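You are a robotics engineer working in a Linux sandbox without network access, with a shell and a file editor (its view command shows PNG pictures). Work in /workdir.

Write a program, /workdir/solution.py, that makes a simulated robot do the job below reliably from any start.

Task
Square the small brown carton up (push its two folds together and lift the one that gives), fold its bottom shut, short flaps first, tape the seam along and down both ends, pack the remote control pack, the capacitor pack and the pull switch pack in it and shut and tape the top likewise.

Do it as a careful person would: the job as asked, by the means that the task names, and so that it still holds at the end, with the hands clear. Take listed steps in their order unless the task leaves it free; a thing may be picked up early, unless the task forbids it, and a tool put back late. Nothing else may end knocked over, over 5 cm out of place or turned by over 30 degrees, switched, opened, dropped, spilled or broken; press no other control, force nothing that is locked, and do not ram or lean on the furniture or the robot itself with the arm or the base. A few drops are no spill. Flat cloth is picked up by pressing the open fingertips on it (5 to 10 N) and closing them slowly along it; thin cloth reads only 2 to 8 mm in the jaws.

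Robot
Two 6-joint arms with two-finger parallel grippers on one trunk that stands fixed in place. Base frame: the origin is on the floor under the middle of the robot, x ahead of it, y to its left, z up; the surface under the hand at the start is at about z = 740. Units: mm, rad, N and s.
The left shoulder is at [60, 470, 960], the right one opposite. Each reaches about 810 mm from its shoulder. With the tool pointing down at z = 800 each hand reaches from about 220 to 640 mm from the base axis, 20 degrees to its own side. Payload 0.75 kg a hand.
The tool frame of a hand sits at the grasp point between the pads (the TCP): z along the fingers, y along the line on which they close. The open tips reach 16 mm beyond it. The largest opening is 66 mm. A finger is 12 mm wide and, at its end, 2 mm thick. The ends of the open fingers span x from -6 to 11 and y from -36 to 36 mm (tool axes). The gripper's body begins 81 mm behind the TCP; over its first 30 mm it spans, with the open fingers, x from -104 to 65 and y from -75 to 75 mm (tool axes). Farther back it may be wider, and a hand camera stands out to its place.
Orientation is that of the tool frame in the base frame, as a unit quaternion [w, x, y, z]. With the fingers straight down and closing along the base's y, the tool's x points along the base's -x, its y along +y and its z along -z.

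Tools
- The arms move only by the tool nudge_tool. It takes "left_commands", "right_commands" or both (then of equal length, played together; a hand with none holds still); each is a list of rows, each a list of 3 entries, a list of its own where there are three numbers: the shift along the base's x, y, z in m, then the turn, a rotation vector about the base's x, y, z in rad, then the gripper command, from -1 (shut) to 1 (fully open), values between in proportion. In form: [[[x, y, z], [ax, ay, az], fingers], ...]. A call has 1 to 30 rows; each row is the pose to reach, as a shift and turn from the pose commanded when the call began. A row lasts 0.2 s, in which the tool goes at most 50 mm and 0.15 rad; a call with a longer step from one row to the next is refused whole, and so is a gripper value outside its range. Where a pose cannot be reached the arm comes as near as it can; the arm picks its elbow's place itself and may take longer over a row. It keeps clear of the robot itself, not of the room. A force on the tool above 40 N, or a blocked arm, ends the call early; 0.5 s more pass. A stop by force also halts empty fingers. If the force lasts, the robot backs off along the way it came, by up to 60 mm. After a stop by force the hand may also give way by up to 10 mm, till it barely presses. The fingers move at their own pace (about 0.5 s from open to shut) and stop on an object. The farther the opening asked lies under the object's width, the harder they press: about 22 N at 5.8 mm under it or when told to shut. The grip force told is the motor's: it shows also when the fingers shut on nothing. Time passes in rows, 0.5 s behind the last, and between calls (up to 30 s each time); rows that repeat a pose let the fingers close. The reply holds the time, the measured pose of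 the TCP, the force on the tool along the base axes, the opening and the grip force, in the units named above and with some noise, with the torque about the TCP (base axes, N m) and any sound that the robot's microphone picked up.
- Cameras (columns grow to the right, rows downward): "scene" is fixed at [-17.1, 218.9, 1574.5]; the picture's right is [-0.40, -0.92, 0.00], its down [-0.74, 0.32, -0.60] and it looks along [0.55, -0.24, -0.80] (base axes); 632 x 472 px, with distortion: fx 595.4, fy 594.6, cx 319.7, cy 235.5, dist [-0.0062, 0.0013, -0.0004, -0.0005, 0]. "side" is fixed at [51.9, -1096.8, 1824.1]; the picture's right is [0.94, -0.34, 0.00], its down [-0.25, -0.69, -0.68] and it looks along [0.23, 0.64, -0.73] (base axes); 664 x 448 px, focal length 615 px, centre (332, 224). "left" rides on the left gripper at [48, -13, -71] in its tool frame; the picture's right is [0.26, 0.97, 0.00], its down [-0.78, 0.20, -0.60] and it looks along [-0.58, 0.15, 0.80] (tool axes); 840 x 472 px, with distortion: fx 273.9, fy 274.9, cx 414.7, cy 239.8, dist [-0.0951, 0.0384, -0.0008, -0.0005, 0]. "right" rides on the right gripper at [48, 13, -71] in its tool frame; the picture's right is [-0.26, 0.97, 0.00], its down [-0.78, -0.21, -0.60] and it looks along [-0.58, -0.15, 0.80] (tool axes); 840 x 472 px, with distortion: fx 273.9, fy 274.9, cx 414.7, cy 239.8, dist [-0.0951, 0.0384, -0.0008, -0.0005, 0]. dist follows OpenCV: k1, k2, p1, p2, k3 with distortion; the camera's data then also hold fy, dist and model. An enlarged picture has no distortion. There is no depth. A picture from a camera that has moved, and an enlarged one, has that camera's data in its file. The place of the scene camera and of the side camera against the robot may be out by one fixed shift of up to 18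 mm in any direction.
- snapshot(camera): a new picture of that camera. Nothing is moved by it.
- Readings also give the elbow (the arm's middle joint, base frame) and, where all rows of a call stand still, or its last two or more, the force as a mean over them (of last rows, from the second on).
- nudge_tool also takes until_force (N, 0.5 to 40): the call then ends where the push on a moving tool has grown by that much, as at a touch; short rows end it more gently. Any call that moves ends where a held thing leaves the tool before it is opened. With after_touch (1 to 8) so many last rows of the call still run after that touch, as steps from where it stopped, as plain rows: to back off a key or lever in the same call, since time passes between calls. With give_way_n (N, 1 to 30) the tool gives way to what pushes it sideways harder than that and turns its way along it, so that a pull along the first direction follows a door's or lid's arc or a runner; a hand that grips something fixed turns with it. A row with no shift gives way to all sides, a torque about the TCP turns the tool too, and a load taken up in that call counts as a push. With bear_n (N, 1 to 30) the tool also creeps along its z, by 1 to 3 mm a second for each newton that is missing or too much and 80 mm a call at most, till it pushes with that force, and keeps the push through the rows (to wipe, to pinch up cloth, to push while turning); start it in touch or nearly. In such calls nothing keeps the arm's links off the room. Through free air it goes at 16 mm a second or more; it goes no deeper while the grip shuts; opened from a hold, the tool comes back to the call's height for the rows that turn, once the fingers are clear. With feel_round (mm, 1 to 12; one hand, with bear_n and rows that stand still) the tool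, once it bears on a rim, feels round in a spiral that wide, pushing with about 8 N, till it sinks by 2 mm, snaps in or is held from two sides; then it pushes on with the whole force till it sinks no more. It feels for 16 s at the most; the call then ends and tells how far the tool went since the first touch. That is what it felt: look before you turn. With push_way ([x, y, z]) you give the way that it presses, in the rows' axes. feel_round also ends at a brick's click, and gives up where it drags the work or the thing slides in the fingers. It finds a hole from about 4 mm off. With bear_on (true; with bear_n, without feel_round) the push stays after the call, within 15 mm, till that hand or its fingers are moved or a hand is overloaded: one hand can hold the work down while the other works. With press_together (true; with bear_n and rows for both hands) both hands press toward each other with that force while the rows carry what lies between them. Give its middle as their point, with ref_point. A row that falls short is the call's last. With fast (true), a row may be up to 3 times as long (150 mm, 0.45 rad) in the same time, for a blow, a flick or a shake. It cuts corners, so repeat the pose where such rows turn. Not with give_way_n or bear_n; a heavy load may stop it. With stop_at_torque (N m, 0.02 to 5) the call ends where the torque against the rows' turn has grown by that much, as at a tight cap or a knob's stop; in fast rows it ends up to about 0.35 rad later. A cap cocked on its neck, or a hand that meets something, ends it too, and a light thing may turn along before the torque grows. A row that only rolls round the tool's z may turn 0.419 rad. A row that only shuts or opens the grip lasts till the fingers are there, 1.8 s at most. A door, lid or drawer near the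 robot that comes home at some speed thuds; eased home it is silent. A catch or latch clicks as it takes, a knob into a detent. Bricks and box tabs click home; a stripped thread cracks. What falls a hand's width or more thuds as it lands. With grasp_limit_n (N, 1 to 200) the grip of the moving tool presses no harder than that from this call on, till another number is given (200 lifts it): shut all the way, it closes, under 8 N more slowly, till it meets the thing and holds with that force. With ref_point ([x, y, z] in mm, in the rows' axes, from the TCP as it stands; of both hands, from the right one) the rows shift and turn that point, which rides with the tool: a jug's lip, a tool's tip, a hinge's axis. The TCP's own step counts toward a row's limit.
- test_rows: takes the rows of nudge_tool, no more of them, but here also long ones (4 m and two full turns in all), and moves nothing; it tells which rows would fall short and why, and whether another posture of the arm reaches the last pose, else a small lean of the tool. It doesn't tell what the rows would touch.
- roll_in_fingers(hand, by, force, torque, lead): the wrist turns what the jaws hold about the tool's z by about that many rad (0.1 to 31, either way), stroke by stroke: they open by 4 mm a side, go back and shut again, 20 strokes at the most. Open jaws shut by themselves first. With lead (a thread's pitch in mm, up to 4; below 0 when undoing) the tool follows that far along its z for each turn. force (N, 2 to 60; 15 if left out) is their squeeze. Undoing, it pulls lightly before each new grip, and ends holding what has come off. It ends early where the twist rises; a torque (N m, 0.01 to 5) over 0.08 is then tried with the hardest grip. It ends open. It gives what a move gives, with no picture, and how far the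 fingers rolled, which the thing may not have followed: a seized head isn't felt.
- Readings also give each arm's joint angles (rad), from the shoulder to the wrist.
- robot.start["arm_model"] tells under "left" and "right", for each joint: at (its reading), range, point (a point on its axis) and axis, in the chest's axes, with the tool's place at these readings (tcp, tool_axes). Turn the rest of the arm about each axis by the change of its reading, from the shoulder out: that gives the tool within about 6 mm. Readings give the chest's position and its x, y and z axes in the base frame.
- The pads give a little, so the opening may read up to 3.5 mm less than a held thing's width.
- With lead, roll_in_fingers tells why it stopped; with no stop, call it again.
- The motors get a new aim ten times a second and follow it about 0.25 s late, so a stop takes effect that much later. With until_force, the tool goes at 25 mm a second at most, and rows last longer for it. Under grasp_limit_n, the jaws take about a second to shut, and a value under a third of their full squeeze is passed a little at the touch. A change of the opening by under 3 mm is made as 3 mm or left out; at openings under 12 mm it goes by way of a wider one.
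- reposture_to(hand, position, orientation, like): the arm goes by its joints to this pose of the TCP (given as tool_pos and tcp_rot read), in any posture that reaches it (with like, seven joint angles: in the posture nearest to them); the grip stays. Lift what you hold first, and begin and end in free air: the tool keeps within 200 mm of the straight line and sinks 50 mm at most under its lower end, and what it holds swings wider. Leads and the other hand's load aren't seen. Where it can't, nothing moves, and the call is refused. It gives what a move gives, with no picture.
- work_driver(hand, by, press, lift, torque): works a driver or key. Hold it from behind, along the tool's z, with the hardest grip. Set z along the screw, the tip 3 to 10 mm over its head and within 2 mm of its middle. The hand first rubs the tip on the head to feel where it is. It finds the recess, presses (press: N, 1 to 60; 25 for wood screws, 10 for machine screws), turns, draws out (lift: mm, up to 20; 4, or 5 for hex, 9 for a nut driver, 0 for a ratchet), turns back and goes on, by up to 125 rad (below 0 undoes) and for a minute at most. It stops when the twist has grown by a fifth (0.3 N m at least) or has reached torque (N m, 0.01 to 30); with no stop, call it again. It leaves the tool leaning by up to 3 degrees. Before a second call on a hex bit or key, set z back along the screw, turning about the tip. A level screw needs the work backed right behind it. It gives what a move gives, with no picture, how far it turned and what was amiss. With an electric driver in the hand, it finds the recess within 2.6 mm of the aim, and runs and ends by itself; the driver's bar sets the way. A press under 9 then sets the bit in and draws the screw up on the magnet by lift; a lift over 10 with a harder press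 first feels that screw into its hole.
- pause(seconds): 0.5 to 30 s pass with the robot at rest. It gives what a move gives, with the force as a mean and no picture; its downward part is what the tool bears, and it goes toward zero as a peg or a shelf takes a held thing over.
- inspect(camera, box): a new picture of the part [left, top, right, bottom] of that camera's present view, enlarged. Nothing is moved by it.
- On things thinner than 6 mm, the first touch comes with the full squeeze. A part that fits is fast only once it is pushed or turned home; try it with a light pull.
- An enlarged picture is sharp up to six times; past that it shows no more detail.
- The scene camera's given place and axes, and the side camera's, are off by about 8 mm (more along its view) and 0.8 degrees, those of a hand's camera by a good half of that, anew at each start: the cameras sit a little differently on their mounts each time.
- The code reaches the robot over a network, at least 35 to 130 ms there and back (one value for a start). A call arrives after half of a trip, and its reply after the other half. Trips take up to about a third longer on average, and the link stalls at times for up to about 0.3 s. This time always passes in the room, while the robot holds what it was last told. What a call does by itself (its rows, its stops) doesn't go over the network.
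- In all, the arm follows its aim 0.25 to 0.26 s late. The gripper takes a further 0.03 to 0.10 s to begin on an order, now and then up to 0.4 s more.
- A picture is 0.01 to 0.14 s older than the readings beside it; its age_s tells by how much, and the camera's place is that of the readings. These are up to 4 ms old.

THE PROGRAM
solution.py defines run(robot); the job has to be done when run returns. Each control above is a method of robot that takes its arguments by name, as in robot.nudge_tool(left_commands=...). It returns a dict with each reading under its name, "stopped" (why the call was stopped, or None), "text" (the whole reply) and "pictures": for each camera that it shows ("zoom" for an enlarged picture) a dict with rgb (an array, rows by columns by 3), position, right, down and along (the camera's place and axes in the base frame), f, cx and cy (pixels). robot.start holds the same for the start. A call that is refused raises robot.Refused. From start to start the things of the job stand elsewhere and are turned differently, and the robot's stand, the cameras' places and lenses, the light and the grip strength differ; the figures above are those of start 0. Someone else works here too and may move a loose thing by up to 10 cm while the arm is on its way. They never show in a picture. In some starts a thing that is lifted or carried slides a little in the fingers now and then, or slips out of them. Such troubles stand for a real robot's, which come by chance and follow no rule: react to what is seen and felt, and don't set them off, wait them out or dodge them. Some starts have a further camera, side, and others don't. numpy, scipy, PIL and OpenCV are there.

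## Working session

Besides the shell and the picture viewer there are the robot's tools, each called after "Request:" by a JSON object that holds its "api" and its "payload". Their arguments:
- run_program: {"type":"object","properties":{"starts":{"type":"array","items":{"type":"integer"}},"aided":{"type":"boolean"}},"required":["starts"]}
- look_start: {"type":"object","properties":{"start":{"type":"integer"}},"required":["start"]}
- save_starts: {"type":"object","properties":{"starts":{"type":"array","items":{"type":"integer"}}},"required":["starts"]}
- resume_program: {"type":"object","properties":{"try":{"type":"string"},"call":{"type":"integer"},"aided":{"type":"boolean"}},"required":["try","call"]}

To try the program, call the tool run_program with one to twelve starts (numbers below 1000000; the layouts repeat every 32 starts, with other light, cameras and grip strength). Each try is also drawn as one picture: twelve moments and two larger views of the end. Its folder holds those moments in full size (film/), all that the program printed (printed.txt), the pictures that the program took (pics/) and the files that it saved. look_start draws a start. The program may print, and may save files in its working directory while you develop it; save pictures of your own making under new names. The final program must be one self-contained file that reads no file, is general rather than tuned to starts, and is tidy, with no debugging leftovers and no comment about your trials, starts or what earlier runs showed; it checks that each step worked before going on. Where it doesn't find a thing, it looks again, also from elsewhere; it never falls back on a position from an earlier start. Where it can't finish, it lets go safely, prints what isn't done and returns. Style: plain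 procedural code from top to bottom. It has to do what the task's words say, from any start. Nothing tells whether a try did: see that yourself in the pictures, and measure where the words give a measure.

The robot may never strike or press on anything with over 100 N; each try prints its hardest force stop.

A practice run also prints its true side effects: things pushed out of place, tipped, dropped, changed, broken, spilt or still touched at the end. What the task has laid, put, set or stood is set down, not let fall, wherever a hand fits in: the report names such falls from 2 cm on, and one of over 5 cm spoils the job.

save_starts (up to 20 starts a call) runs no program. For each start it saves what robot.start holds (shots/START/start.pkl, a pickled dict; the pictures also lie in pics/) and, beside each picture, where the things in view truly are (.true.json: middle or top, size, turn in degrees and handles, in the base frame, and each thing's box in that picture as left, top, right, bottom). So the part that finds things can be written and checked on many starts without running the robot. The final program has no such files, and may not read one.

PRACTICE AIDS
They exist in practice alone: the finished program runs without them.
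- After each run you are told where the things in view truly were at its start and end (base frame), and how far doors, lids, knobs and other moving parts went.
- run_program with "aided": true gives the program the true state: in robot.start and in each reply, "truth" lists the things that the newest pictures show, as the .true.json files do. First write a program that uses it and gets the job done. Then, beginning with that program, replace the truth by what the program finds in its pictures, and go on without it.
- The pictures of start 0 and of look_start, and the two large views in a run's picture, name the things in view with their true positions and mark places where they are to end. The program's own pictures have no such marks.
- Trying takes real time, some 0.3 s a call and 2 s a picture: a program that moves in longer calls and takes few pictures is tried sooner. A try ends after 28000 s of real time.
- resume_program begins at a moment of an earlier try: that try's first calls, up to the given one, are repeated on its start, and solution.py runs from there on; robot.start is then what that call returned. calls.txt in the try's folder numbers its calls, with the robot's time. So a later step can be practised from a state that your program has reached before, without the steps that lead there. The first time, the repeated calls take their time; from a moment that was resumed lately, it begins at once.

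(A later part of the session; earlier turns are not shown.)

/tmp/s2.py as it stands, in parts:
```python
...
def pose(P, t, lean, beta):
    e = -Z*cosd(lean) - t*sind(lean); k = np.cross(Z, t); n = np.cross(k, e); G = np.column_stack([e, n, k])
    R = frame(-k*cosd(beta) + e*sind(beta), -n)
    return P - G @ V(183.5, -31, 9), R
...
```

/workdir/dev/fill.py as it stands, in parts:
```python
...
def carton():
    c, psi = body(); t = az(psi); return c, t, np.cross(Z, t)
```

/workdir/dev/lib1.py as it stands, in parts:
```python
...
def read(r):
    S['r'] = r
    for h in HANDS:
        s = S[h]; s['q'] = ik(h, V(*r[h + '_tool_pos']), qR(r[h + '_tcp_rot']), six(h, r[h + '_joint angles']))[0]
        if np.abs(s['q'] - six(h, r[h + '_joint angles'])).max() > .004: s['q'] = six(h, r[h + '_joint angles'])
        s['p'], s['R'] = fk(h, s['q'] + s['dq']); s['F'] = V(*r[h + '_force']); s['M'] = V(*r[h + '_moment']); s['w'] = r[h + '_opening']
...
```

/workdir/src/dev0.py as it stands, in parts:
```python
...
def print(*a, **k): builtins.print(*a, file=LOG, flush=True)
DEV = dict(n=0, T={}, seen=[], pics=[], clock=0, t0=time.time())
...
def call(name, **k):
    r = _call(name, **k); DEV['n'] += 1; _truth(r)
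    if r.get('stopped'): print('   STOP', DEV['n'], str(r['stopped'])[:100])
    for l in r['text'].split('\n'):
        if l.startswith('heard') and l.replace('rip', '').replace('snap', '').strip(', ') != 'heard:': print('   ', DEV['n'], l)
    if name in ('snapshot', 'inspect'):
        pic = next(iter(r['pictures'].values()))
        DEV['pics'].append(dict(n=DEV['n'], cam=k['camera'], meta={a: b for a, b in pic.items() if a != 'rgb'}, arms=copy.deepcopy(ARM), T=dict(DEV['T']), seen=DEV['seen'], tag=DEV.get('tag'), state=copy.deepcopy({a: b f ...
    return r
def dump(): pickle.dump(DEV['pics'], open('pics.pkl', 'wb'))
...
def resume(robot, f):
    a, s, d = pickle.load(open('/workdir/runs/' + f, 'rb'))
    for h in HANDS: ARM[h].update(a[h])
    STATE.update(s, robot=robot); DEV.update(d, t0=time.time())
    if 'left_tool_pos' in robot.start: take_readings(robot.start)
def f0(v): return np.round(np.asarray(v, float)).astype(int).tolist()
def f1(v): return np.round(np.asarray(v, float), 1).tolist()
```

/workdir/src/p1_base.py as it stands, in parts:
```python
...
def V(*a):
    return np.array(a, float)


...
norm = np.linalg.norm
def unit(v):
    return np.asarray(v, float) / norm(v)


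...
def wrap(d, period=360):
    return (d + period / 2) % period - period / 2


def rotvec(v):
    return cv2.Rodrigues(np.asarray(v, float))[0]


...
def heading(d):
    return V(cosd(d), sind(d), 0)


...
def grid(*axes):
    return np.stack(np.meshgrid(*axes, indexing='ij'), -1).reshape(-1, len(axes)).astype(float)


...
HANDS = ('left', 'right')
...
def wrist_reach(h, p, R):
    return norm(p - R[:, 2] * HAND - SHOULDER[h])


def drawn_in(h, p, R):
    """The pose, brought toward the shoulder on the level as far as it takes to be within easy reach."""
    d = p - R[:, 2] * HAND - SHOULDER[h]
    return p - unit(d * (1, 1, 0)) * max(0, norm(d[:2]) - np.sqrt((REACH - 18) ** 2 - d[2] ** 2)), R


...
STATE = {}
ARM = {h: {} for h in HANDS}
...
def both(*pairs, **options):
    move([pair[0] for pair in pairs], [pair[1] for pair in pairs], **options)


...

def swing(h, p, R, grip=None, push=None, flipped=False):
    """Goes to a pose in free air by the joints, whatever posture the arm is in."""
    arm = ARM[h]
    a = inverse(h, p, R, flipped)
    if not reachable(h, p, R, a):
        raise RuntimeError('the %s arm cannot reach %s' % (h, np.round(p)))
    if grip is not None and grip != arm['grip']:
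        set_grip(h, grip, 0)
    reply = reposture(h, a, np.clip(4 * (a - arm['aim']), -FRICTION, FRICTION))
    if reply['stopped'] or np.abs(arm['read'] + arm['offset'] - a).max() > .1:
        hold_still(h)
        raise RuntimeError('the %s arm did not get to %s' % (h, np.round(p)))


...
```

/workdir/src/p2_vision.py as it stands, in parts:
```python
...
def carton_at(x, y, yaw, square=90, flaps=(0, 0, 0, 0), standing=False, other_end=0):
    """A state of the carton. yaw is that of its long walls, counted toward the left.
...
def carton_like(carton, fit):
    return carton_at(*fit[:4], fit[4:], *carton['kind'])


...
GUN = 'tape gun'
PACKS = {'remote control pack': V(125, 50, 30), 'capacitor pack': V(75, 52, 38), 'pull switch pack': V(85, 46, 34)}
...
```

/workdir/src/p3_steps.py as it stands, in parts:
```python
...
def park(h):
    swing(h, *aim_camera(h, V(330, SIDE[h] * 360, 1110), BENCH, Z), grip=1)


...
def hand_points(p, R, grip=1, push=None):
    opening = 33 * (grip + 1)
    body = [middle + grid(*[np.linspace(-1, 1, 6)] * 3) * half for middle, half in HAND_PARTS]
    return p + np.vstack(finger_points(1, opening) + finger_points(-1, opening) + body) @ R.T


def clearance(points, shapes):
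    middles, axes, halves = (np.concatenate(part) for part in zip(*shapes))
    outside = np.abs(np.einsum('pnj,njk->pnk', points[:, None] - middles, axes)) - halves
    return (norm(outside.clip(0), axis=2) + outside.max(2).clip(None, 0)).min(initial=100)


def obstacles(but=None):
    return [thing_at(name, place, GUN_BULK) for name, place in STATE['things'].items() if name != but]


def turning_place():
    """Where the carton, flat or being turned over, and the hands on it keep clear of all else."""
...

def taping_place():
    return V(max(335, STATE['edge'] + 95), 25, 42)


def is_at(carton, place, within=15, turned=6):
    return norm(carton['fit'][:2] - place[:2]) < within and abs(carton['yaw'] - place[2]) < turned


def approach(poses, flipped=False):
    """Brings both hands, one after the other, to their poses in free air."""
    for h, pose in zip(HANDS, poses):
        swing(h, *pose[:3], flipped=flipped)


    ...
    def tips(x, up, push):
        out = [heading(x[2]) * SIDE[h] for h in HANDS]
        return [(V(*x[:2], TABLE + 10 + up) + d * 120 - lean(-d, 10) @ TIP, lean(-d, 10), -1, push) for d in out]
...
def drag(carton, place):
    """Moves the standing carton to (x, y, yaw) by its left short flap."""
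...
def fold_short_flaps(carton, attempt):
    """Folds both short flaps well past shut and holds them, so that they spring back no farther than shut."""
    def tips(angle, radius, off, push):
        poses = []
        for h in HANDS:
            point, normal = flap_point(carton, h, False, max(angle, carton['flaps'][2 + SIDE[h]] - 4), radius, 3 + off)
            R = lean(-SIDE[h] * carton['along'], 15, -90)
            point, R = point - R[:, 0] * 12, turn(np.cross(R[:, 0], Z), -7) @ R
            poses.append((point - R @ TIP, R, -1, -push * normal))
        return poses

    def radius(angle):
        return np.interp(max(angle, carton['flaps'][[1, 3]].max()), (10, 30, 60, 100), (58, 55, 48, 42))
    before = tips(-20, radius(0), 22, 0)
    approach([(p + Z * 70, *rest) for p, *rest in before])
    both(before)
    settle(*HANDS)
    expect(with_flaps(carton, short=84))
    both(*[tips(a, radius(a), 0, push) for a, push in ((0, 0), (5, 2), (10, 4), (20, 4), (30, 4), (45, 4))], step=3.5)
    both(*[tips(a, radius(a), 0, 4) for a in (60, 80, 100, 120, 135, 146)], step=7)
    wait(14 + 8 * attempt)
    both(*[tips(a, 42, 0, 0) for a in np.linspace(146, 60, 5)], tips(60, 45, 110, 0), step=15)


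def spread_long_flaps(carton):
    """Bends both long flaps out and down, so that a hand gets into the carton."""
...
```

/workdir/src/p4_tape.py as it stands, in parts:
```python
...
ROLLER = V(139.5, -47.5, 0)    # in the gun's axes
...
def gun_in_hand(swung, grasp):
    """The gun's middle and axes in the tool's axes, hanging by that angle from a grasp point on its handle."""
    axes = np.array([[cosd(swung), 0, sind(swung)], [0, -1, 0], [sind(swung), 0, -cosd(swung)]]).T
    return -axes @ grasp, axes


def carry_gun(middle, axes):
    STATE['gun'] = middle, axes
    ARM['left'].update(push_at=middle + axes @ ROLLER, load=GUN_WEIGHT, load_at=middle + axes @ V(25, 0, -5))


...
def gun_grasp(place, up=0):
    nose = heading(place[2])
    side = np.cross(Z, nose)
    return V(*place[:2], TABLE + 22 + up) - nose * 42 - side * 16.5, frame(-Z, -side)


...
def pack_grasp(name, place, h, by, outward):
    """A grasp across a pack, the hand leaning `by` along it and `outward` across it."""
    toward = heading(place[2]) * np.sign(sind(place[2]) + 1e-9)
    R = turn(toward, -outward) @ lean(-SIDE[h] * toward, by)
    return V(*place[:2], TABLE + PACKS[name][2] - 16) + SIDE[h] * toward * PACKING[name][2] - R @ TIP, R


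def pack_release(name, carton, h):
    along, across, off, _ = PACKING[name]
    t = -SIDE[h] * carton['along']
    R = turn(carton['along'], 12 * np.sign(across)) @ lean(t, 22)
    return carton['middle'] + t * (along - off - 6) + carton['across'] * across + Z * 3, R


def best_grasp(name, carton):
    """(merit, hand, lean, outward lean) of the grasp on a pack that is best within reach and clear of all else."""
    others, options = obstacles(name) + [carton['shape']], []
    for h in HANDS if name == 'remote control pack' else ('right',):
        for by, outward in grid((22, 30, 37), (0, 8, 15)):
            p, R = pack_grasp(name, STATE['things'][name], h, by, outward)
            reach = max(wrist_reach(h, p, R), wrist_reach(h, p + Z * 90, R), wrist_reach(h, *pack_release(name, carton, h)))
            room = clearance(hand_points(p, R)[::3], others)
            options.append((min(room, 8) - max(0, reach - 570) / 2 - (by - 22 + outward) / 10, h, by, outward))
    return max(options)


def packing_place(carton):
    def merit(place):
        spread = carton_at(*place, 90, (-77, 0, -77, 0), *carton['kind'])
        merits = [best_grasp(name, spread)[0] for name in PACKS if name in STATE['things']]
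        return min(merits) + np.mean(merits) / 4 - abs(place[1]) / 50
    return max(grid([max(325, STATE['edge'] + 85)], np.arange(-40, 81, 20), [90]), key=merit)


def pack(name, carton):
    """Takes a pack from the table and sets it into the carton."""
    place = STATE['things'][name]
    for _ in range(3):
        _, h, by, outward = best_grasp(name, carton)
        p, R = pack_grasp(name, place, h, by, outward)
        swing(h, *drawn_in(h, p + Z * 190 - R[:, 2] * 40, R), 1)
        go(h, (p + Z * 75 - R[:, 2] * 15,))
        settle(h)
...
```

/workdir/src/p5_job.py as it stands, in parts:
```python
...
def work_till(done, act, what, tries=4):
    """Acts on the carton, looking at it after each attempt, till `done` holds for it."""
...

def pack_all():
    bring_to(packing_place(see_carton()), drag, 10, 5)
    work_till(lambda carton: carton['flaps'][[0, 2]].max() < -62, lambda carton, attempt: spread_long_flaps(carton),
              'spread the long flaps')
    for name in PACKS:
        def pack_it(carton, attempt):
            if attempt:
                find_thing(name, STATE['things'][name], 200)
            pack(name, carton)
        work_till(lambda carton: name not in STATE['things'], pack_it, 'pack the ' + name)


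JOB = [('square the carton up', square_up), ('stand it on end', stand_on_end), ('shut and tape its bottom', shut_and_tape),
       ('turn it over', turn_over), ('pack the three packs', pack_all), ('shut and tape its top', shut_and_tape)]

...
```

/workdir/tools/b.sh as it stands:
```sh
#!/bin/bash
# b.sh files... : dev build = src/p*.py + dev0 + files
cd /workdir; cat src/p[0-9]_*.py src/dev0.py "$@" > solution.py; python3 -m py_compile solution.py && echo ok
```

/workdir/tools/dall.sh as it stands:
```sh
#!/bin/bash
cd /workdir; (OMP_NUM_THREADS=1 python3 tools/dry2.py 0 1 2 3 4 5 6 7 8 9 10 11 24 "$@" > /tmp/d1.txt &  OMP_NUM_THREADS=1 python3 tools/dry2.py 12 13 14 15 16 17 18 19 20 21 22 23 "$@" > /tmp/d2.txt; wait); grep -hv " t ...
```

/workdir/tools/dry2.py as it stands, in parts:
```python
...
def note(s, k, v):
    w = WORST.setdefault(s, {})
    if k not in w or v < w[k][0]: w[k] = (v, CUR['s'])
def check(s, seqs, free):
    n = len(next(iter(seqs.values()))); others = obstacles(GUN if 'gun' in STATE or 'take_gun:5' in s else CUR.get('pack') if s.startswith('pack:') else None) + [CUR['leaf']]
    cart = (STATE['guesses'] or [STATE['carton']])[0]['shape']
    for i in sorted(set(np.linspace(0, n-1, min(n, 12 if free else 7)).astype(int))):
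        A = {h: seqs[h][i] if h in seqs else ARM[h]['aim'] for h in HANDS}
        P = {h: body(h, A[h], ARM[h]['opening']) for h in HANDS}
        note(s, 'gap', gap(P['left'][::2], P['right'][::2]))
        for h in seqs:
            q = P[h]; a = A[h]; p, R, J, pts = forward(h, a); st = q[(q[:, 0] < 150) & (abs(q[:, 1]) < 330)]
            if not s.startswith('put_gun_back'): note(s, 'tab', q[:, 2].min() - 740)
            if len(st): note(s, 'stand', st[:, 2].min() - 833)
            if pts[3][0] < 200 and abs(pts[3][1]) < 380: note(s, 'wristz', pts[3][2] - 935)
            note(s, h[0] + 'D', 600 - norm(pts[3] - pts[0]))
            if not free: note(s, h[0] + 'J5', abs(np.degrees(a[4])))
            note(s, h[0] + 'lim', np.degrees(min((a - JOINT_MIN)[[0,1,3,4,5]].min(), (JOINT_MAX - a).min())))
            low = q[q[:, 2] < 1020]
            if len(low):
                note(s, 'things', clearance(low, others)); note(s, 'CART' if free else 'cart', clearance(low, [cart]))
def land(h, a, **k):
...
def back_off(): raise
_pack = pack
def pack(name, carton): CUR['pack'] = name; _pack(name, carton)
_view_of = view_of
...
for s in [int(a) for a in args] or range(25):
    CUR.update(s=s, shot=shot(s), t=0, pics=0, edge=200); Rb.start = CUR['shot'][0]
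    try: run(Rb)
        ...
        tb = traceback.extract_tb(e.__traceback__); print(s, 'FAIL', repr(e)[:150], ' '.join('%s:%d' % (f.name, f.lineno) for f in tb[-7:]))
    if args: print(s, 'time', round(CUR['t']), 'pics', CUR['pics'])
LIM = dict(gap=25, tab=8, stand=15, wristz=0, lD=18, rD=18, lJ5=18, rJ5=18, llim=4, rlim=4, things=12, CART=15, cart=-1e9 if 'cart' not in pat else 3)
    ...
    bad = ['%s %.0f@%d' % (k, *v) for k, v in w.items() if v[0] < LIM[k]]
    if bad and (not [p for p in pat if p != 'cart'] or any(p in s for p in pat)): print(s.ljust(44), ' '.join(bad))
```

```bash
cd /workdir; python3 - <<'E'
s=open('tools/dry2.py').read()
s=s.replace("""                note(s, 'things', clearance(low, others));""","""                if 'why' in pat and any(x in s for x in pat):
                    for nm, sh in [('cart', cart)] + [('thing%d' % j, o) for j, o in enumerate(others)]:
                        for b in range(len(sh[0])):
                            out = np.abs((low - sh[0][b]) @ sh[1][b]) - sh[2][b]; dd = norm(out.clip(0), axis=1) + out.max(1).clip(None, 0); j = dd.argmin()
                            if dd[j] < 4: print(CUR['s'], s, CUR.get('pack'), h, 'row', i, nm, b, 'd %.1f' % dd[j], 'tool', ((low[j] - p) @ R).round(), 'at', low[j].round(), 'carton', STATE['carton']['fit'][:3].round())
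                note(s, 'things', clearance(low, others));""")
s=s.replace("p != 'cart']","p not in ('cart', 'why')]")
open('tools/dry2.py','w').write(s)
E
python3 tools/dry2.py 7 20 14 18 why pack:195 pack:205 pack:206 | awk '!seen[$1 $2 $5 $6 $11 $12 $13]++' | cut -c1-200 | head -50
```

```text
7 pack:195 < pack_it:82 remote control pack left row 3 cart 1 d -0.3 tool [-31. -66. -59.] at [476.  73. 859.] carton [325. -40.  90.]
7 pack:205 < pack_it:82 remote control pack left row 4 cart 0 d 3.8 tool [ 13.  45. -27.] at [396.  -2. 844.] carton [325. -40.  90.]
7 pack:205 < pack_it:82 remote control pack left row 5 cart 1 d 2.3 tool [ 15.  49. -38.] at [399.   4. 844.] carton [325. -40.  90.]
7 pack:206 < pack_it:82 remote control pack left row 0 cart 0 d 0.9 tool [ 15.  49. -38.] at [399.   4. 834.] carton [325. -40.  90.]
7 pack:206 < pack_it:82 remote control pack left row 0 cart 1 d -0.2 tool [ 17.  54. -48.] at [401.  10. 844.] carton [325. -40.  90.]
7 pack:205 < pack_it:82 capacitor pack right row 4 cart 6 d 2.9 tool [ 13.  45. -27.] at [253. -20. 844.] carton [325. -40.  90.]
7 pack:205 < pack_it:82 capacitor pack right row 4 cart 7 d 3.8 tool [ 13.  45. -27.] at [253. -20. 844.] carton [325. -40.  90.]
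7 pack:205 < pack_it:82 capacitor pack right row 5 cart 6 d 1.6 tool [ 15.  49. -38.] at [250. -26. 844.] carton [325. -40.  90.]
7 pack:205 < pack_it:82 capacitor pack right row 5 cart 7 d 1.3 tool [ 15.  49. -38.] at [250. -26. 844.] carton [325. -40.  90.]
7 pack:205 < pack_it:82 capacitor pack right row 6 cart 6 d -0.1 tool [ 15.  49. -38.] at [250. -26. 834.] carton [325. -40.  90.]
7 pack:205 < pack_it:82 capacitor pack right row 6 cart 7 d -0.4 tool [ 17.  54. -48.] at [248. -32. 844.] carton [325. -40.  90.]
7 pack:206 < pack_it:82 capacitor pack right row 0 cart 6 d -0.1 tool [ 15.  49. -38.] at [250. -26. 834.] carton [325. -40.  90.]
7 pack:206 < pack_it:82 capacitor pack right row 0 cart 7 d -0.4 tool [ 17.  54. -48.] at [248. -32. 844.] carton [325. -40.  90.]
7 pack:195 < pack_it:82 pull switch pack right row 0 cart 1 d 3.9 tool [-9. 40.  5.] at [ 454. -143.  849.] carton [325. -40.  90.]
7 pack:205 < pack_it:82 pull switch pack right row 0 cart 4 d 3.6 tool [ 58.   5. -84.] at [ 299. -148.  911.] carton [325. -40.  90.]
7 pack:205 < pack_it:82 pull switch pack right row 4 cart 6 d 2.9 tool [ 13.  45. -27.] at [253. -85. 844.] carton [325. -40.  90.]
7 pack:205 < pack_it:82 pull switch pack right row 4 cart 7 d 3.8 tool [ 13.  45. -27.] at [253. -85. 844.] carton [325. -40.  90.]
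7 pack:206 < pack_it:82 pull switch pack right row 0 cart 4 d 3.6 tool [ 58.   5. -84.] at [ 299. -148.  851.] carton [325. -40.  90.]
7 pack:206 < pack_it:82 pull switch pack right row 0 cart 6 d -0.1 tool [ 15.  49. -38.] at [250. -91. 834.] carton [325. -40.  90.]
7 pack:206 < pack_it:82 pull switch pack right row 0 cart 7 d -0.4 tool [ 17.  54. -48.] at [248. -97. 844.] carton [325. -40.  90.]
7 time 759 pics 47
20 pack:205 < pack_it:82 remote control pack left row 4 cart 0 d 3.8 tool [ 13.  45. -27.] at [396.  38. 844.] carton [325.   0.  90.]
20 pack:205 < pack_it:82 remote control pack left row 5 cart 1 d 2.3 tool [ 15.  49. -38.] at [399.  44. 844.] carton [325.   0.  90.]
20 pack:206 < pack_it:82 remote control pack left row 0 cart 0 d 0.9 tool [ 15.  49. -38.] at [399.  44. 834.] carton [325.   0.  90.]
20 pack:206 < pack_it:82 remote control pack left row 0 cart 1 d -0.2 tool [ 17.  54. -49.] at [401.  50. 844.] carton [325.   0.  90.]
20 pack:205 < pack_it:82 capacitor pack right row 4 cart 6 d 2.9 tool [ 13.  45. -27.] at [253.  20. 844.] carton [325.   0.  90.]
20 pack:205 < pack_it:82 capacitor pack right row 4 cart 7 d 3.8 tool [ 13.  45. -27.] at [253.  20. 844.] carton [325.   0.  90.]
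20 pack:205 < pack_it:82 capacitor pack right row 5 cart 6 d 1.6 tool [ 15.  49. -38.] at [250.  14. 844.] carton [325.   0.  90.]
20 pack:205 < pack_it:82 capacitor pack right row 5 cart 7 d 1.3 tool [ 15.  49. -38.] at [250.  14. 844.] carton [325.   0.  90.]
20 pack:205 < pack_it:82 capacitor pack right row 6 cart 6 d -0.1 tool [ 15.  49. -38.] at [250.  14. 834.] carton [325.   0.  90.]
20 pack:205 < pack_it:82 capacitor pack right row 6 cart 7 d -0.4 tool [ 17.  54. -48.] at [248.   8. 844.] carton [325.   0.  90.]
20 pack:206 < pack_it:82 capacitor pack right row 0 cart 6 d -0.1 tool [ 15.  49. -38.] at [250.  14. 834.] carton [325.   0.  90.]
20 pack:206 < pack_it:82 capacitor pack right row 0 cart 7 d -0.4 tool [ 17.  54. -49.] at [248.   8. 844.] carton [325.   0.  90.]
20 pack:195 < pack_it:82 pull switch pack right row 3 cart 1 d 3.2 tool [-25.  58. -38.] at [ 475. -104.  864.] carton [325.   0.  90.]
20 pack:205 < pack_it:82 pull switch pack right row 0 cart 4 d 3.6 tool [ 58.   5. -84.] at [ 299. -108.  911.] carton [325.   0.  90.]
20 pack:205 < pack_it:82 pull switch pack right row 4 cart 6 d 2.9 tool [ 13.  45. -27.] at [253. -45. 844.] carton [325.   0.  90.]
20 pack:205 < pack_it:82 pull switch pack right row 4 cart 7 d 3.8 tool [ 13.  45. -27.] at [253. -45. 844.] carton [325.   0.  90.]
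20 pack:206 < pack_it:82 pull switch pack right row 0 cart 4 d 3.6 tool [ 58.   5. -84.] at [ 299. -108.  851.] carton [325.   0.  90.]
20 pack:206 < pack_it:82 pull switch pack right row 0 cart 6 d -0.1 tool [ 15.  49. -38.] at [250. -51. 834.] carton [325.   0.  90.]
20 pack:206 < pack_it:82 pull switch pack right row 0 cart 7 d -0.4 tool [ 17.  54. -49.] at [248. -57. 844.] carton [325.   0.  90.]
20 time 764 pics 47
14 pack:205 < pack_it:82 remote control pack right row 4 cart 0 d 3.8 tool [ 13. -45. -27.] at [396.   2. 844.] carton [325.  40.  90.]
14 pack:205 < pack_it:82 remote control pack right row 5 cart 1 d 2.3 tool [ 15. -49. -38.] at [399.  -4. 844.] carton [325.  40.  90.]
14 pack:206 < pack_it:82 remote control pack right row 0 cart 0 d 0.9 tool [ 15. -49. -38.] at [399.  -4. 834.] carton [325.  40.  90.]
14 pack:206 < pack_it:82 remote control pack right row 0 cart 1 d -0.2 tool [ 17. -54. -49.] at [401. -10. 844.] carton [325.  40.  90.]
14 pack:205 < pack_it:82 capacitor pack right row 4 cart 6 d 2.9 tool [ 13.  45. -27.] at [253.  60. 844.] carton [325.  40.  90.]
14 pack:205 < pack_it:82 capacitor pack right row 4 cart 7 d 3.8 tool [ 13.  45. -27.] at [253.  60. 844.] carton [325.  40.  90.]
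14 pack:205 < pack_it:82 capacitor pack right row 5 cart 6 d 1.6 tool [ 15.  49. -38.] at [250.  54. 844.] carton [325.  40.  90.]
14 pack:205 < pack_it:82 capacitor pack right row 5 cart 7 d 1.3 tool [ 15.  49. -38.] at [250.  54. 844.] carton [325.  40.  90.]
14 pack:205 < pack_it:82 capacitor pack right row 6 cart 6 d -0.1 tool [ 15.  49. -38.] at [250.  54. 834.] carton [325.  40.  90.]
```

```bash
cd /workdir; python3 - <<'E'
s=open('src/p4_tape.py').read()
old=s[s.index("def best_grasp"):s.index("def pack(name, carton)")]
new='''def best_grasp(name, carton):
    """(merit, hand, lean, outward lean) of the grasp on a pack that is best within reach and clear of all else."""
    others, options = obstacles(name) + [carton['shape']], []
    for h in HANDS if name == 'remote control pack' else ('right',):
        for by, outward in grid((22, 30, 37), (0, 8, 15)):
            p, R = pack_grasp(name, STATE['things'][name], h, by, outward)
            reach = max(wrist_reach(h, p, R), wrist_reach(h, p + Z * 60, R), wrist_reach(h, *pack_release(name, carton, h)))
            room = min(clearance(hand_points(p + Z * up, R), others) for up in (0, 30, 60, 90))
            options.append((min(room, 12) - max(0, reach - 570) / 2 - (by - 22 + outward) / 8, h, by, outward))
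    return max(options)


def packing_place(name, carton):
    """Where the carton, its long flaps spread, leaves most room to take a pack; where it stands, if that will do."""
    def merit(place):
        spread = carton_at(*place, 90, (-77, 0, -77, 0), *carton['kind'])
        return best_grasp(name, spread)[0] - 3 * (not is_at(carton, place)) - norm(place[:2] - (325, 10)) / 40
    xs = [max(x, STATE['edge'] + 70) for x in (300, 325)]
    return max([*grid(xs, np.arange(-50, 71, 30), [90]), V(*carton['fit'][:2], 90)], key=merit)


'''
s=s.replace(old,new)
open('src/p4_tape.py','w').write(s)
s=open('src/p5_job.py').read()
old=s[s.index("def pack_all"):s.index("JOB = ")]
new='''def pack_all():
    def pack_it(carton, attempt):
        place = packing_place(name, carton)
        if not is_at(carton, place):
            drag(carton, place)
        elif carton['flaps'][[0, 2]].max() > -62:
            spread_long_flaps(carton)
        else:
            pack(name, carton)
    for name in PACKS:
        work_till(lambda carton: name not in STATE['things'], pack_it, 'pack the ' + name, 9)


'''
s=s.replace(old,new)
open('src/p5_job.py','w').write(s)
s=open('src/p3_steps.py').read()
old=s[s.index("def taping_place"):s.index("def is_at")]
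new='''def taping_place():
    """Where the carton, its seam slanting from the left arm to the right, leaves room to take the gun."""
    hand = np.vstack([hand_points(*gun_grasp(STATE['things'][GUN], up)) for up in (0, 40, 80)])

    def merit(place):
        return min(clearance(hand, [carton_at(*place, standing=True, other_end=0)['shape']]), 18) + place[1] / 4
    return max(grid([max(335, STATE['edge'] + 95)], np.arange(-25, 26, 5), [42]), key=merit)


'''
s=s.replace(old,new)
open('src/p3_steps.py','w').write(s)
s=open('tools/dry2.py').read()
s=s.replace("def pack(name, carton): CUR['pack'] = name;","def pack(name, carton): CUR['log'] += ' %s%s' % (carton['fit'][:2].round().astype(int), np.round(best_grasp(name, carton)[0])) + '%s%d/%d' % (best_grasp(name, carton)[1][0], *best_grasp(name, carton)[2:]); CUR['pack'] = name;")
s=s.replace("t=0, pics=0,","t=0, pics=0, log='',").replace("'pics', CUR['pics'])","'pics', CUR['pics'], 'turn', turning_place() if 0 else '', 'tape', taping_place(), CUR['log'])")
open('tools/dry2.py','w').write(s)
E
tools/dall.sh; grep -h " time " /tmp/d1.txt /tmp/d2.txt
```

```text
open_carton:191 < square_up:42               tab -0@8 things 10@6
open_carton:195 < square_up:42               tab 4@5
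open_carton:196 < square_up:42               tab -0@8 things 10@6
open_carton:201 < square_up:42               tab -0@0 things 9@6
open_carton:204 < square_up:42               tab 5@6
open_carton:206 < square_up:42               tab 5@2
drag:269 < shut_and_tape:58                  CART 14@11
fold_short_flaps:309 < shut_and_tape:59      lD 3@2
fold_short_flaps:310 < shut_and_tape:59      lD 11@2
fold_short_flaps:316 < shut_and_tape:59      lD 7@2
see_carton:79 < shut_and_tape:59             lD 7@2
fold_long_flaps:362 < tape:53                rD 14@0
take_gun:50 < tape:55                        tab 6@1
take_gun:52 < tape:55                        tab 6@0
run_tape:119 < tape:56                       lD 17@2
run_tape:120 < tape:56                       gap 23@0
run_tape:121 < tape:56                       gap 14@2
quarter_turn:237 < tip_over:69               things 2@6
quarter_turn:238 < tip_over:69               things 8@6
spread_long_flaps:333 < pack_it:80           lJ5 13@6
spread_long_flaps:335 < pack_it:80           lJ5 13@6
pack:185 < pack_it:82                        rD 8@0
pack:196 < pack_it:82                        tab 2@11 rD 8@0 rlim 2@0
pack:198 < pack_it:82                        tab 2@11 rD 8@0 rlim 2@0
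pack:202 < pack_it:82                        rD 6@0 rlim 3@0
pack:203 < pack_it:82                        rD 12@0

While trying to fold the short flaps: the left arm cannot reach [ 448.   88. 1055.]
Stopped: the left arm cannot reach [ 448.   88. 1055.]. Not done: shut and tape its bottom, turn it over, pack the three packs, shut and tape its top.
23 FAIL RuntimeError('the left arm cannot reach [ 448.   88. 1055.]') run:101 shut_and_tape:59 work_till:29 work_till:25 fold_short_flaps:309 approach:135 swing:320
slide_flat:151 < square_up:41                rD 11@20
slide_flat:152 < square_up:41                rD 13@20
slide_flat:155 < square_up:41                rD 17@20
slide_flat:156 < square_up:41                rD 17@20
open_carton:191 < square_up:42               tab -0@14 things 12@23
open_carton:195 < square_up:42               tab 4@13
open_carton:196 < square_up:42               tab -0@14 things 12@23
open_carton:201 < square_up:42               tab -0@13 things 11@23
open_carton:204 < square_up:42               tab 5@14
open_carton:206 < square_up:42               tab 5@14
drag:269 < shut_and_tape:58                  lD 18@18
fold_short_flaps:309 < shut_and_tape:59      lD 3@15
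fold_short_flaps:310 < shut_and_tape:59      lD 11@15
fold_short_flaps:316 < shut_and_tape:59      lD 7@15
see_carton:79 < shut_and_tape:59             lD 7@15
fold_long_flaps:362 < tape:53                rD 14@12
take_gun:50 < tape:55                        tab 6@12
take_gun:52 < tape:55                        tab 6@12
run_tape:119 < tape:56                       lD 17@15
run_tape:120 < tape:56                       gap 23@12
run_tape:121 < tape:56                       gap 14@15
spread_long_flaps:333 < pack_it:80           lJ5 13@16
spread_long_flaps:335 < pack_it:80           lJ5 14@16
pack:185 < pack_it:82                        rD 9@18
pack:196 < pack_it:82                        tab 2@20 rD 9@18 rlim 2@21 things 2@18
pack:198 < pack_it:82                        tab 2@20 rD 9@18 rlim 2@21 things 2@18
pack:202 < pack_it:82                        rD 7@18 rlim 3@21
pack:203 < pack_it:82                        rD 13@18
0 time 750 pics 45 turn  tape [335.  25.  42.]  [360 -80]-2.0r22/15 [360 -80]12.0r22/0 [360 -80]12.0r22/0
1 time 762 pics 47 turn  tape [335.  25.  42.]  [325  10]11.0r30/0 [325  10]12.0r22/0 [325  10]12.0r22/0
2 time 762 pics 47 turn  tape [335.   5.  42.]  [325  10]12.0r22/0 [325  10]12.0r22/0 [325  10]12.0r22/0
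3 time 765 pics 47 turn  tape [335.  25.  42.]  [325  10]11.0r22/8 [325  10]12.0r22/0 [325  10]12.0r22/0
4 time 764 pics 47 turn  tape [335.  25.  42.]  [325  10]10.0r30/8 [325  10]10.0r22/15 [325  10]12.0r22/0
5 time 782 pics 49 turn  tape [335.  25.  42.]  [325  70]12.0r22/0 [325  10]12.0r22/0 [325  10]12.0r22/0
6 time 763 pics 47 turn  tape [335.  25.  42.]  [300  70]11.0r30/0 [300  70]12.0r22/0 [300  70]12.0r22/0
7 time 758 pics 47 turn  tape [335.  25.  42.]  [300  10]10.0l30/8 [300  10]12.0r22/0 [300  10]12.0r22/0
8 time 765 pics 47 turn  tape [335.  25.  42.]  [300  10]11.0r22/8 [300  10]12.0r22/0 [300  10]12.0r22/0
9 time 759 pics 47 turn  tape [335.  25.  42.]  [300  10]12.0r22/0 [300  10]12.0r22/0 [300  10]12.0r22/0
10 time 759 pics 47 turn  tape [335.  25.  42.]  [300  10]10.0l22/8 [300  10]11.0r30/0 [300  10]12.0r22/0
11 time 746 pics 45 turn  tape [335.  25.  42.]  [345  10]4.0l37/15 [345  10]10.0r37/0 [345  10]12.0r22/0
24 time 761 pics 47 turn  tape [335.  25.  42.]  [300  10]10.0r30/8 [300  10]12.0r22/0 [300  10]12.0r22/0
12 time 761 pics 47 turn  tape [335.  25.  42.]  [325  10]11.0r30/0 [325  10]10.0r22/15 [325  10]12.0r22/0
13 time 749 pics 45 turn  tape [335.  10.  42.]  [325 -80]10.0r22/15 [325 -80]12.0r22/0 [325 -80]12.0r22/0
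14 time 763 pics 47 turn  tape [335.  25.  42.]  [325  40]12.0r22/0 [325  40]12.0r22/0 [325  40]12.0r22/0
15 time 767 pics 47 turn  tape [335.   5.  42.]  [325  10]12.0r22/0 [325  10]5.0r22/0 [325  10]12.0r22/0
16 time 759 pics 47 turn  tape [335.  25.  42.]  [300  10]9.0l37/8 [300  10]12.0r22/0 [300  10]12.0r22/0
17 time 763 pics 47 turn  tape [335.  25.  42.]  [325  10]0.0r30/15 [325  10]10.0r22/15 [325  10]12.0r22/0
18 time 764 pics 47 turn  tape [335.  25.  42.]  [325  10]-1.0r22/15 [325  10]1.0r30/0 [325  10]12.0r22/0
19 time 750 pics 45 turn  tape [335.  25.  42.]  [355 -50]9.0r30/15 [355 -50]11.0r22/8 [355 -50]12.0r22/0
20 time 765 pics 47 turn  tape [335.  25.  42.]  [355   0]5.0l37/15 [355   0]4.0r30/15 [325  40]12.0r22/0
21 time 764 pics 47 turn  tape [335.  25.  42.]  [325  10]-2.0r30/15 [325  10]10.0r22/15 [325  10]12.0r22/0
22 time 762 pics 47 turn  tape [335.  25.  42.]  [300  10]7.0l37/15 [300  10]12.0r22/0 [300  10]12.0r22/0
23 time 149 pics 8 turn  tape [335.   0.  42.] 
```

```bash
cd /workdir; python3 - <<'E'
s=open('src/p3_steps.py').read()
s=s.replace("swing(h, *pose[:3], flipped=flipped)","swing(h, *drawn_in(h, *pose[:2]), pose[2], flipped)")
s=s.replace("""    both(*[tips(a, 42, 0, 0) for a in np.linspace(146, 60, 5)], tips(60, 45, 110, 0), step=15)""","""    both(*[tips(a, 42, 0, 0) for a in np.linspace(146, 60, 5)], tips(60, 45, 30, 0), step=15)
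    both([drawn_in(h, ARM[h]['aim_p'] + Z * 85, ARM[h]['aim_R']) for h in HANDS])""")
s=s.replace("return max(grid([max(335, STATE['edge'] + 95)], np.arange(-25, 26, 5), [42]), key=merit)","return max((V(max(322 + y / 2, STATE['edge'] + 95), y, 42) for y in range(-15, 26, 5)), key=merit)")
open('src/p3_steps.py','w').write(s)
s=open('src/p1_base.py').read()
s=s.replace("def swing(h, p, R, grip=None, push=None, flipped=False):","def swing(h, p, R, grip=None, flipped=False):")
open('src/p1_base.py','w').write(s)
E
grep -n "swing(" src/p*.py
cat > src/dev1.py <<'E'
# ---- dev: truth logs, marks at each step, truth as a fallback for vision
def _c(n): return V(*DEV['T'][n]['centre'])
def true_carton(T=None, seen=None, gauge=None):
    T = T or DEV['T']; c = lambda n: V(*T[n]['centre'])
    try: a, b, f, k = c('c left wall'), c('c right wall'), c('c'), c('c back wall')
    except KeyError: return None
    mid = (a + b + f + k) / 4; t = a - b; t *= np.sign(t[1] + .3*t[0]); yaw = np.degrees(np.arctan2(t[1], t[0])); v = k - f
    w = V(*T['c left wall']['axis']); standing = abs(w[2]) > .7
    if standing: sq = (np.degrees(np.arctan2(v[1], v[0])) - yaw) % 180
    else: sq = np.degrees(np.arctan2(abs(v[2]), -np.sign(v[2]) * v @ unit(t)))
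    if not standing and abs(v[2]) < 20: sq = T['c left wall']['now']
    up = Z if standing else -np.cross(unit(t), Z); ends = {}
    for e in ('top', 'bottom'):
        fl = {n: T[n] for n in T if n.startswith('c ') and n.endswith(e)}
        ends[bool((np.mean([V(*x['pivot']) for x in fl.values()], 0) - mid) @ up > 0)] = fl
    if len(ends) < 2: return None
    other = np.mean([x['now'] for x in ends[False].values()])
    m = carton_at(*mid[:2], yaw, sq, (0,)*4, standing, 90 if other > 45 else 0); hinge = m['shape'][0][0::3]
    flaps = [0]*4
    for n, x in ends[True].items(): flaps[norm(hinge - c({'left': 'c left wall', 'right': 'c right wall', 'front': 'c', 'back': 'c back wall'}[n.split()[1]]), axis=1).argmin()] = x['now']
    g = DEV.get('gauge', O) if gauge is None else gauge
    out = carton_like(m, np.r_[mid[:2] + g[:2], yaw + g[2], sq, flaps]); out['dz'] = mid[2] - m['middle'][2]; out['other'] = [round(x['now']) for x in ends[False].values()]
    return out
def true_thing(name):
    t = DEV['T'].get('red tape gun' if name == GUN else name)
    return None if t is None else V(*t['centre'][:2], t['yaw']) + DEV.get('gauge', O)
def true_gun():
    t = DEV['T']['red tape gun']; s = ARM['left']; c = V(*t['centre']); d = V(*t['handles'][0]) - c
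    R0 = s['R'] @ gun_in_hand(40, O)[1]
    def res(w):
        R = rotvec(w) @ R0
        return np.r_[R @ V(-93.6, -16.5, 0) - d, 2*(np.degrees(np.arccos(np.clip(R[2, 2], -1, 1))) - t['tilt']), 80*np.cross(R[:, 0], heading(t['yaw']))[2], .5*w]
    R = rotvec(least_squares(res, V(.01, .01, .01)).x) @ R0
    return s['R'].T @ (c + DEV.get('gauge', O) * (1, 1, 0) - s['p']), s['R'].T @ R
def gun_words(m, g): return 'beta %.0f pry %.1f lean %.1f tcp %s roller %s' % (np.degrees(np.arctan2(g[2, 0], -g[2, 2])), np.degrees(np.arcsin(g[1, 0])), np.degrees(np.arcsin(g[1, 2])), f1(-g.T @ m), f0(m + g @ ROLLER))
_survey = survey
def survey():
    ok = _survey()
    if ok and DEV['T']:
        t = true_carton(gauge=O); DEV['gauge'] = STATE['carton']['fit'][:3] - t['fit'][:3]
        print('survey', f0(STATE['carton']['fit'][:3]), 'gauge', f1(DEV['gauge']), 'edge', STATE['edge'], *[f0(wrap(p - true_thing(n), 180)) for n, p in STATE['things'].items() if true_thing(n) is not None])
    return ok
_see_carton, _fit_carton = see_carton, fit_carton
TRUST = True
def fit_carton(views, guess):
    if TRUST and DEV['T']: return true_carton() or guess, 1
    return _fit_carton(views, guess)
def see_carton(hands=HANDS):
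    new = bool(STATE['guesses']); DEV['tag'] = 'carton'; c = _see_carton(hands); DEV['tag'] = None
    if new:
        t = true_carton() if DEV['T'] else None
        print('    carton', f0(c['fit']), *['%s' % x for x in c['kind']], *(['| off', f0(c['fit'] - t['fit']), 'dz', round(t['dz']), t['other']] if t else []))
    return c
_see_gun = see_gun_in_hand
def see_gun_in_hand():
    DEV['tag'] = 'gun'; _see_gun(); DEV['tag'] = None
    print('    gun  ', gun_words(*STATE['gun']))
    if 'red tape gun' in DEV['seen']:
        print('    true ', gun_words(*true_gun()))
        if TRUST: carry_gun(*true_gun())
def _wrap(name):
    f = globals()[name]
    def g(*a, **k):
        DEV['k'] = DEV.get('k', 0) + 1; n = '%02d' % DEV['k']
        pickle.dump((ARM, {k: v for k, v in STATE.items() if k not in ('robot', 'troubles')}, {k: v for k, v in DEV.items() if k != 'pics'}), open(n + '.pkl', 'wb'))
        print(n, name, 'call', DEV['n'], 't', round(DEV['clock']), *[f0(x) if isinstance(x, np.ndarray) else x for x in a if isinstance(x, (np.ndarray, str, int))])
        DEV['step'] = name
        try: return f(*a, **k)
        finally: dump()
    globals()[name] = g
for _n in 'slide_flat open_carton quarter_turn shove drag fold_short_flaps spread_long_flaps fold_long_flaps take_gun run_tape put_gun_back pack back_off'.split(): _wrap(_n)
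_run = run
def run_from(robot, f, first, last=6, before=None):
    resume(robot, f); STATE['troubles'] = RuntimeError, robot.Refused; DEV['k'] -= 1
    try:
        if before: before()
        for what, step in JOB[first:last]: step()
    except STATE['troubles'] as e: print('Stopped:', e); back_off()
    for h in HANDS: park(h)
def run(robot):
    import traceback
    try: main(robot)
    except Exception: print(traceback.format_exc())
    print('END call', DEV['n'], 't', round(DEV['clock']), 'real', round(time.time() - DEV['t0'])); dump()
def main(robot): _run(robot)
E
sed -i "s/state=copy.deepcopy({a: b for a, b in STATE.items() if a not in ('robot', 'views')})/step=DEV.get('step'), gauge=DEV.get('gauge'), state=copy.deepcopy({a: b for a, b in STATE.items() if a not in ('robot', 'views', 'troubles')})/" src/dev0.py
tools/b.sh src/dev1.py; python3 tools/dry2.py 23 2 | grep -v open_carton; cat tools/last.sh
```

```text
src/p1_base.py:315:def swing(h, p, R, grip=None, flipped=False):
src/p3_steps.py:19:    swing(h, *aim_camera(h, eye, target, up), grip=1, flipped=flipped)
src/p3_steps.py:24:    swing(h, *aim_camera(h, V(330, SIDE[h] * 360, 1110), BENCH, Z), grip=1)
src/p3_steps.py:135:        swing(h, *drawn_in(h, *pose[:2]), pose[2], flipped)
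src/p3_steps.py:269:    swing('left', *pinch(start, 85, .3))
src/p4_tape.py:43:        swing('left', *gun_grasp(place, 150), .6)
src/p4_tape.py:184:        swing(h, *drawn_in(h, p + Z * 190 - R[:, 2] * 40, R), 1)
ok
23 time 768 pics 47 turn  tape [322.   0.  42.]  [325  10]12.0r22/0 [325  10]12.0r22/0 [325  10]12.0r22/0
2 time 762 pics 47 turn  tape [324.5   5.   42. ]  [325  10]12.0r22/0 [325  10]12.0r22/0 [325  10]12.0r22/0
take_gun:50 < tape:55                        tab 6@23
take_gun:52 < tape:55                        tab 6@23
run_tape:105 < tape:56                       lD 16@23
run_tape:119 < tape:56                       lD 15@23
run_tape:120 < tape:56                       gap 23@23
run_tape:121 < tape:56                       gap 14@23
spread_long_flaps:334 < pack_it:80           lJ5 16@23
spread_long_flaps:336 < pack_it:80           lJ5 17@23
#!/bin/bash
cd /workdir; R=$(ls -d runs/* | sort -t/ -k2 -n | tail -1); echo $R; cat $R/log.txt | cut -c1-330; cat $R/printed.txt | tail -15
```

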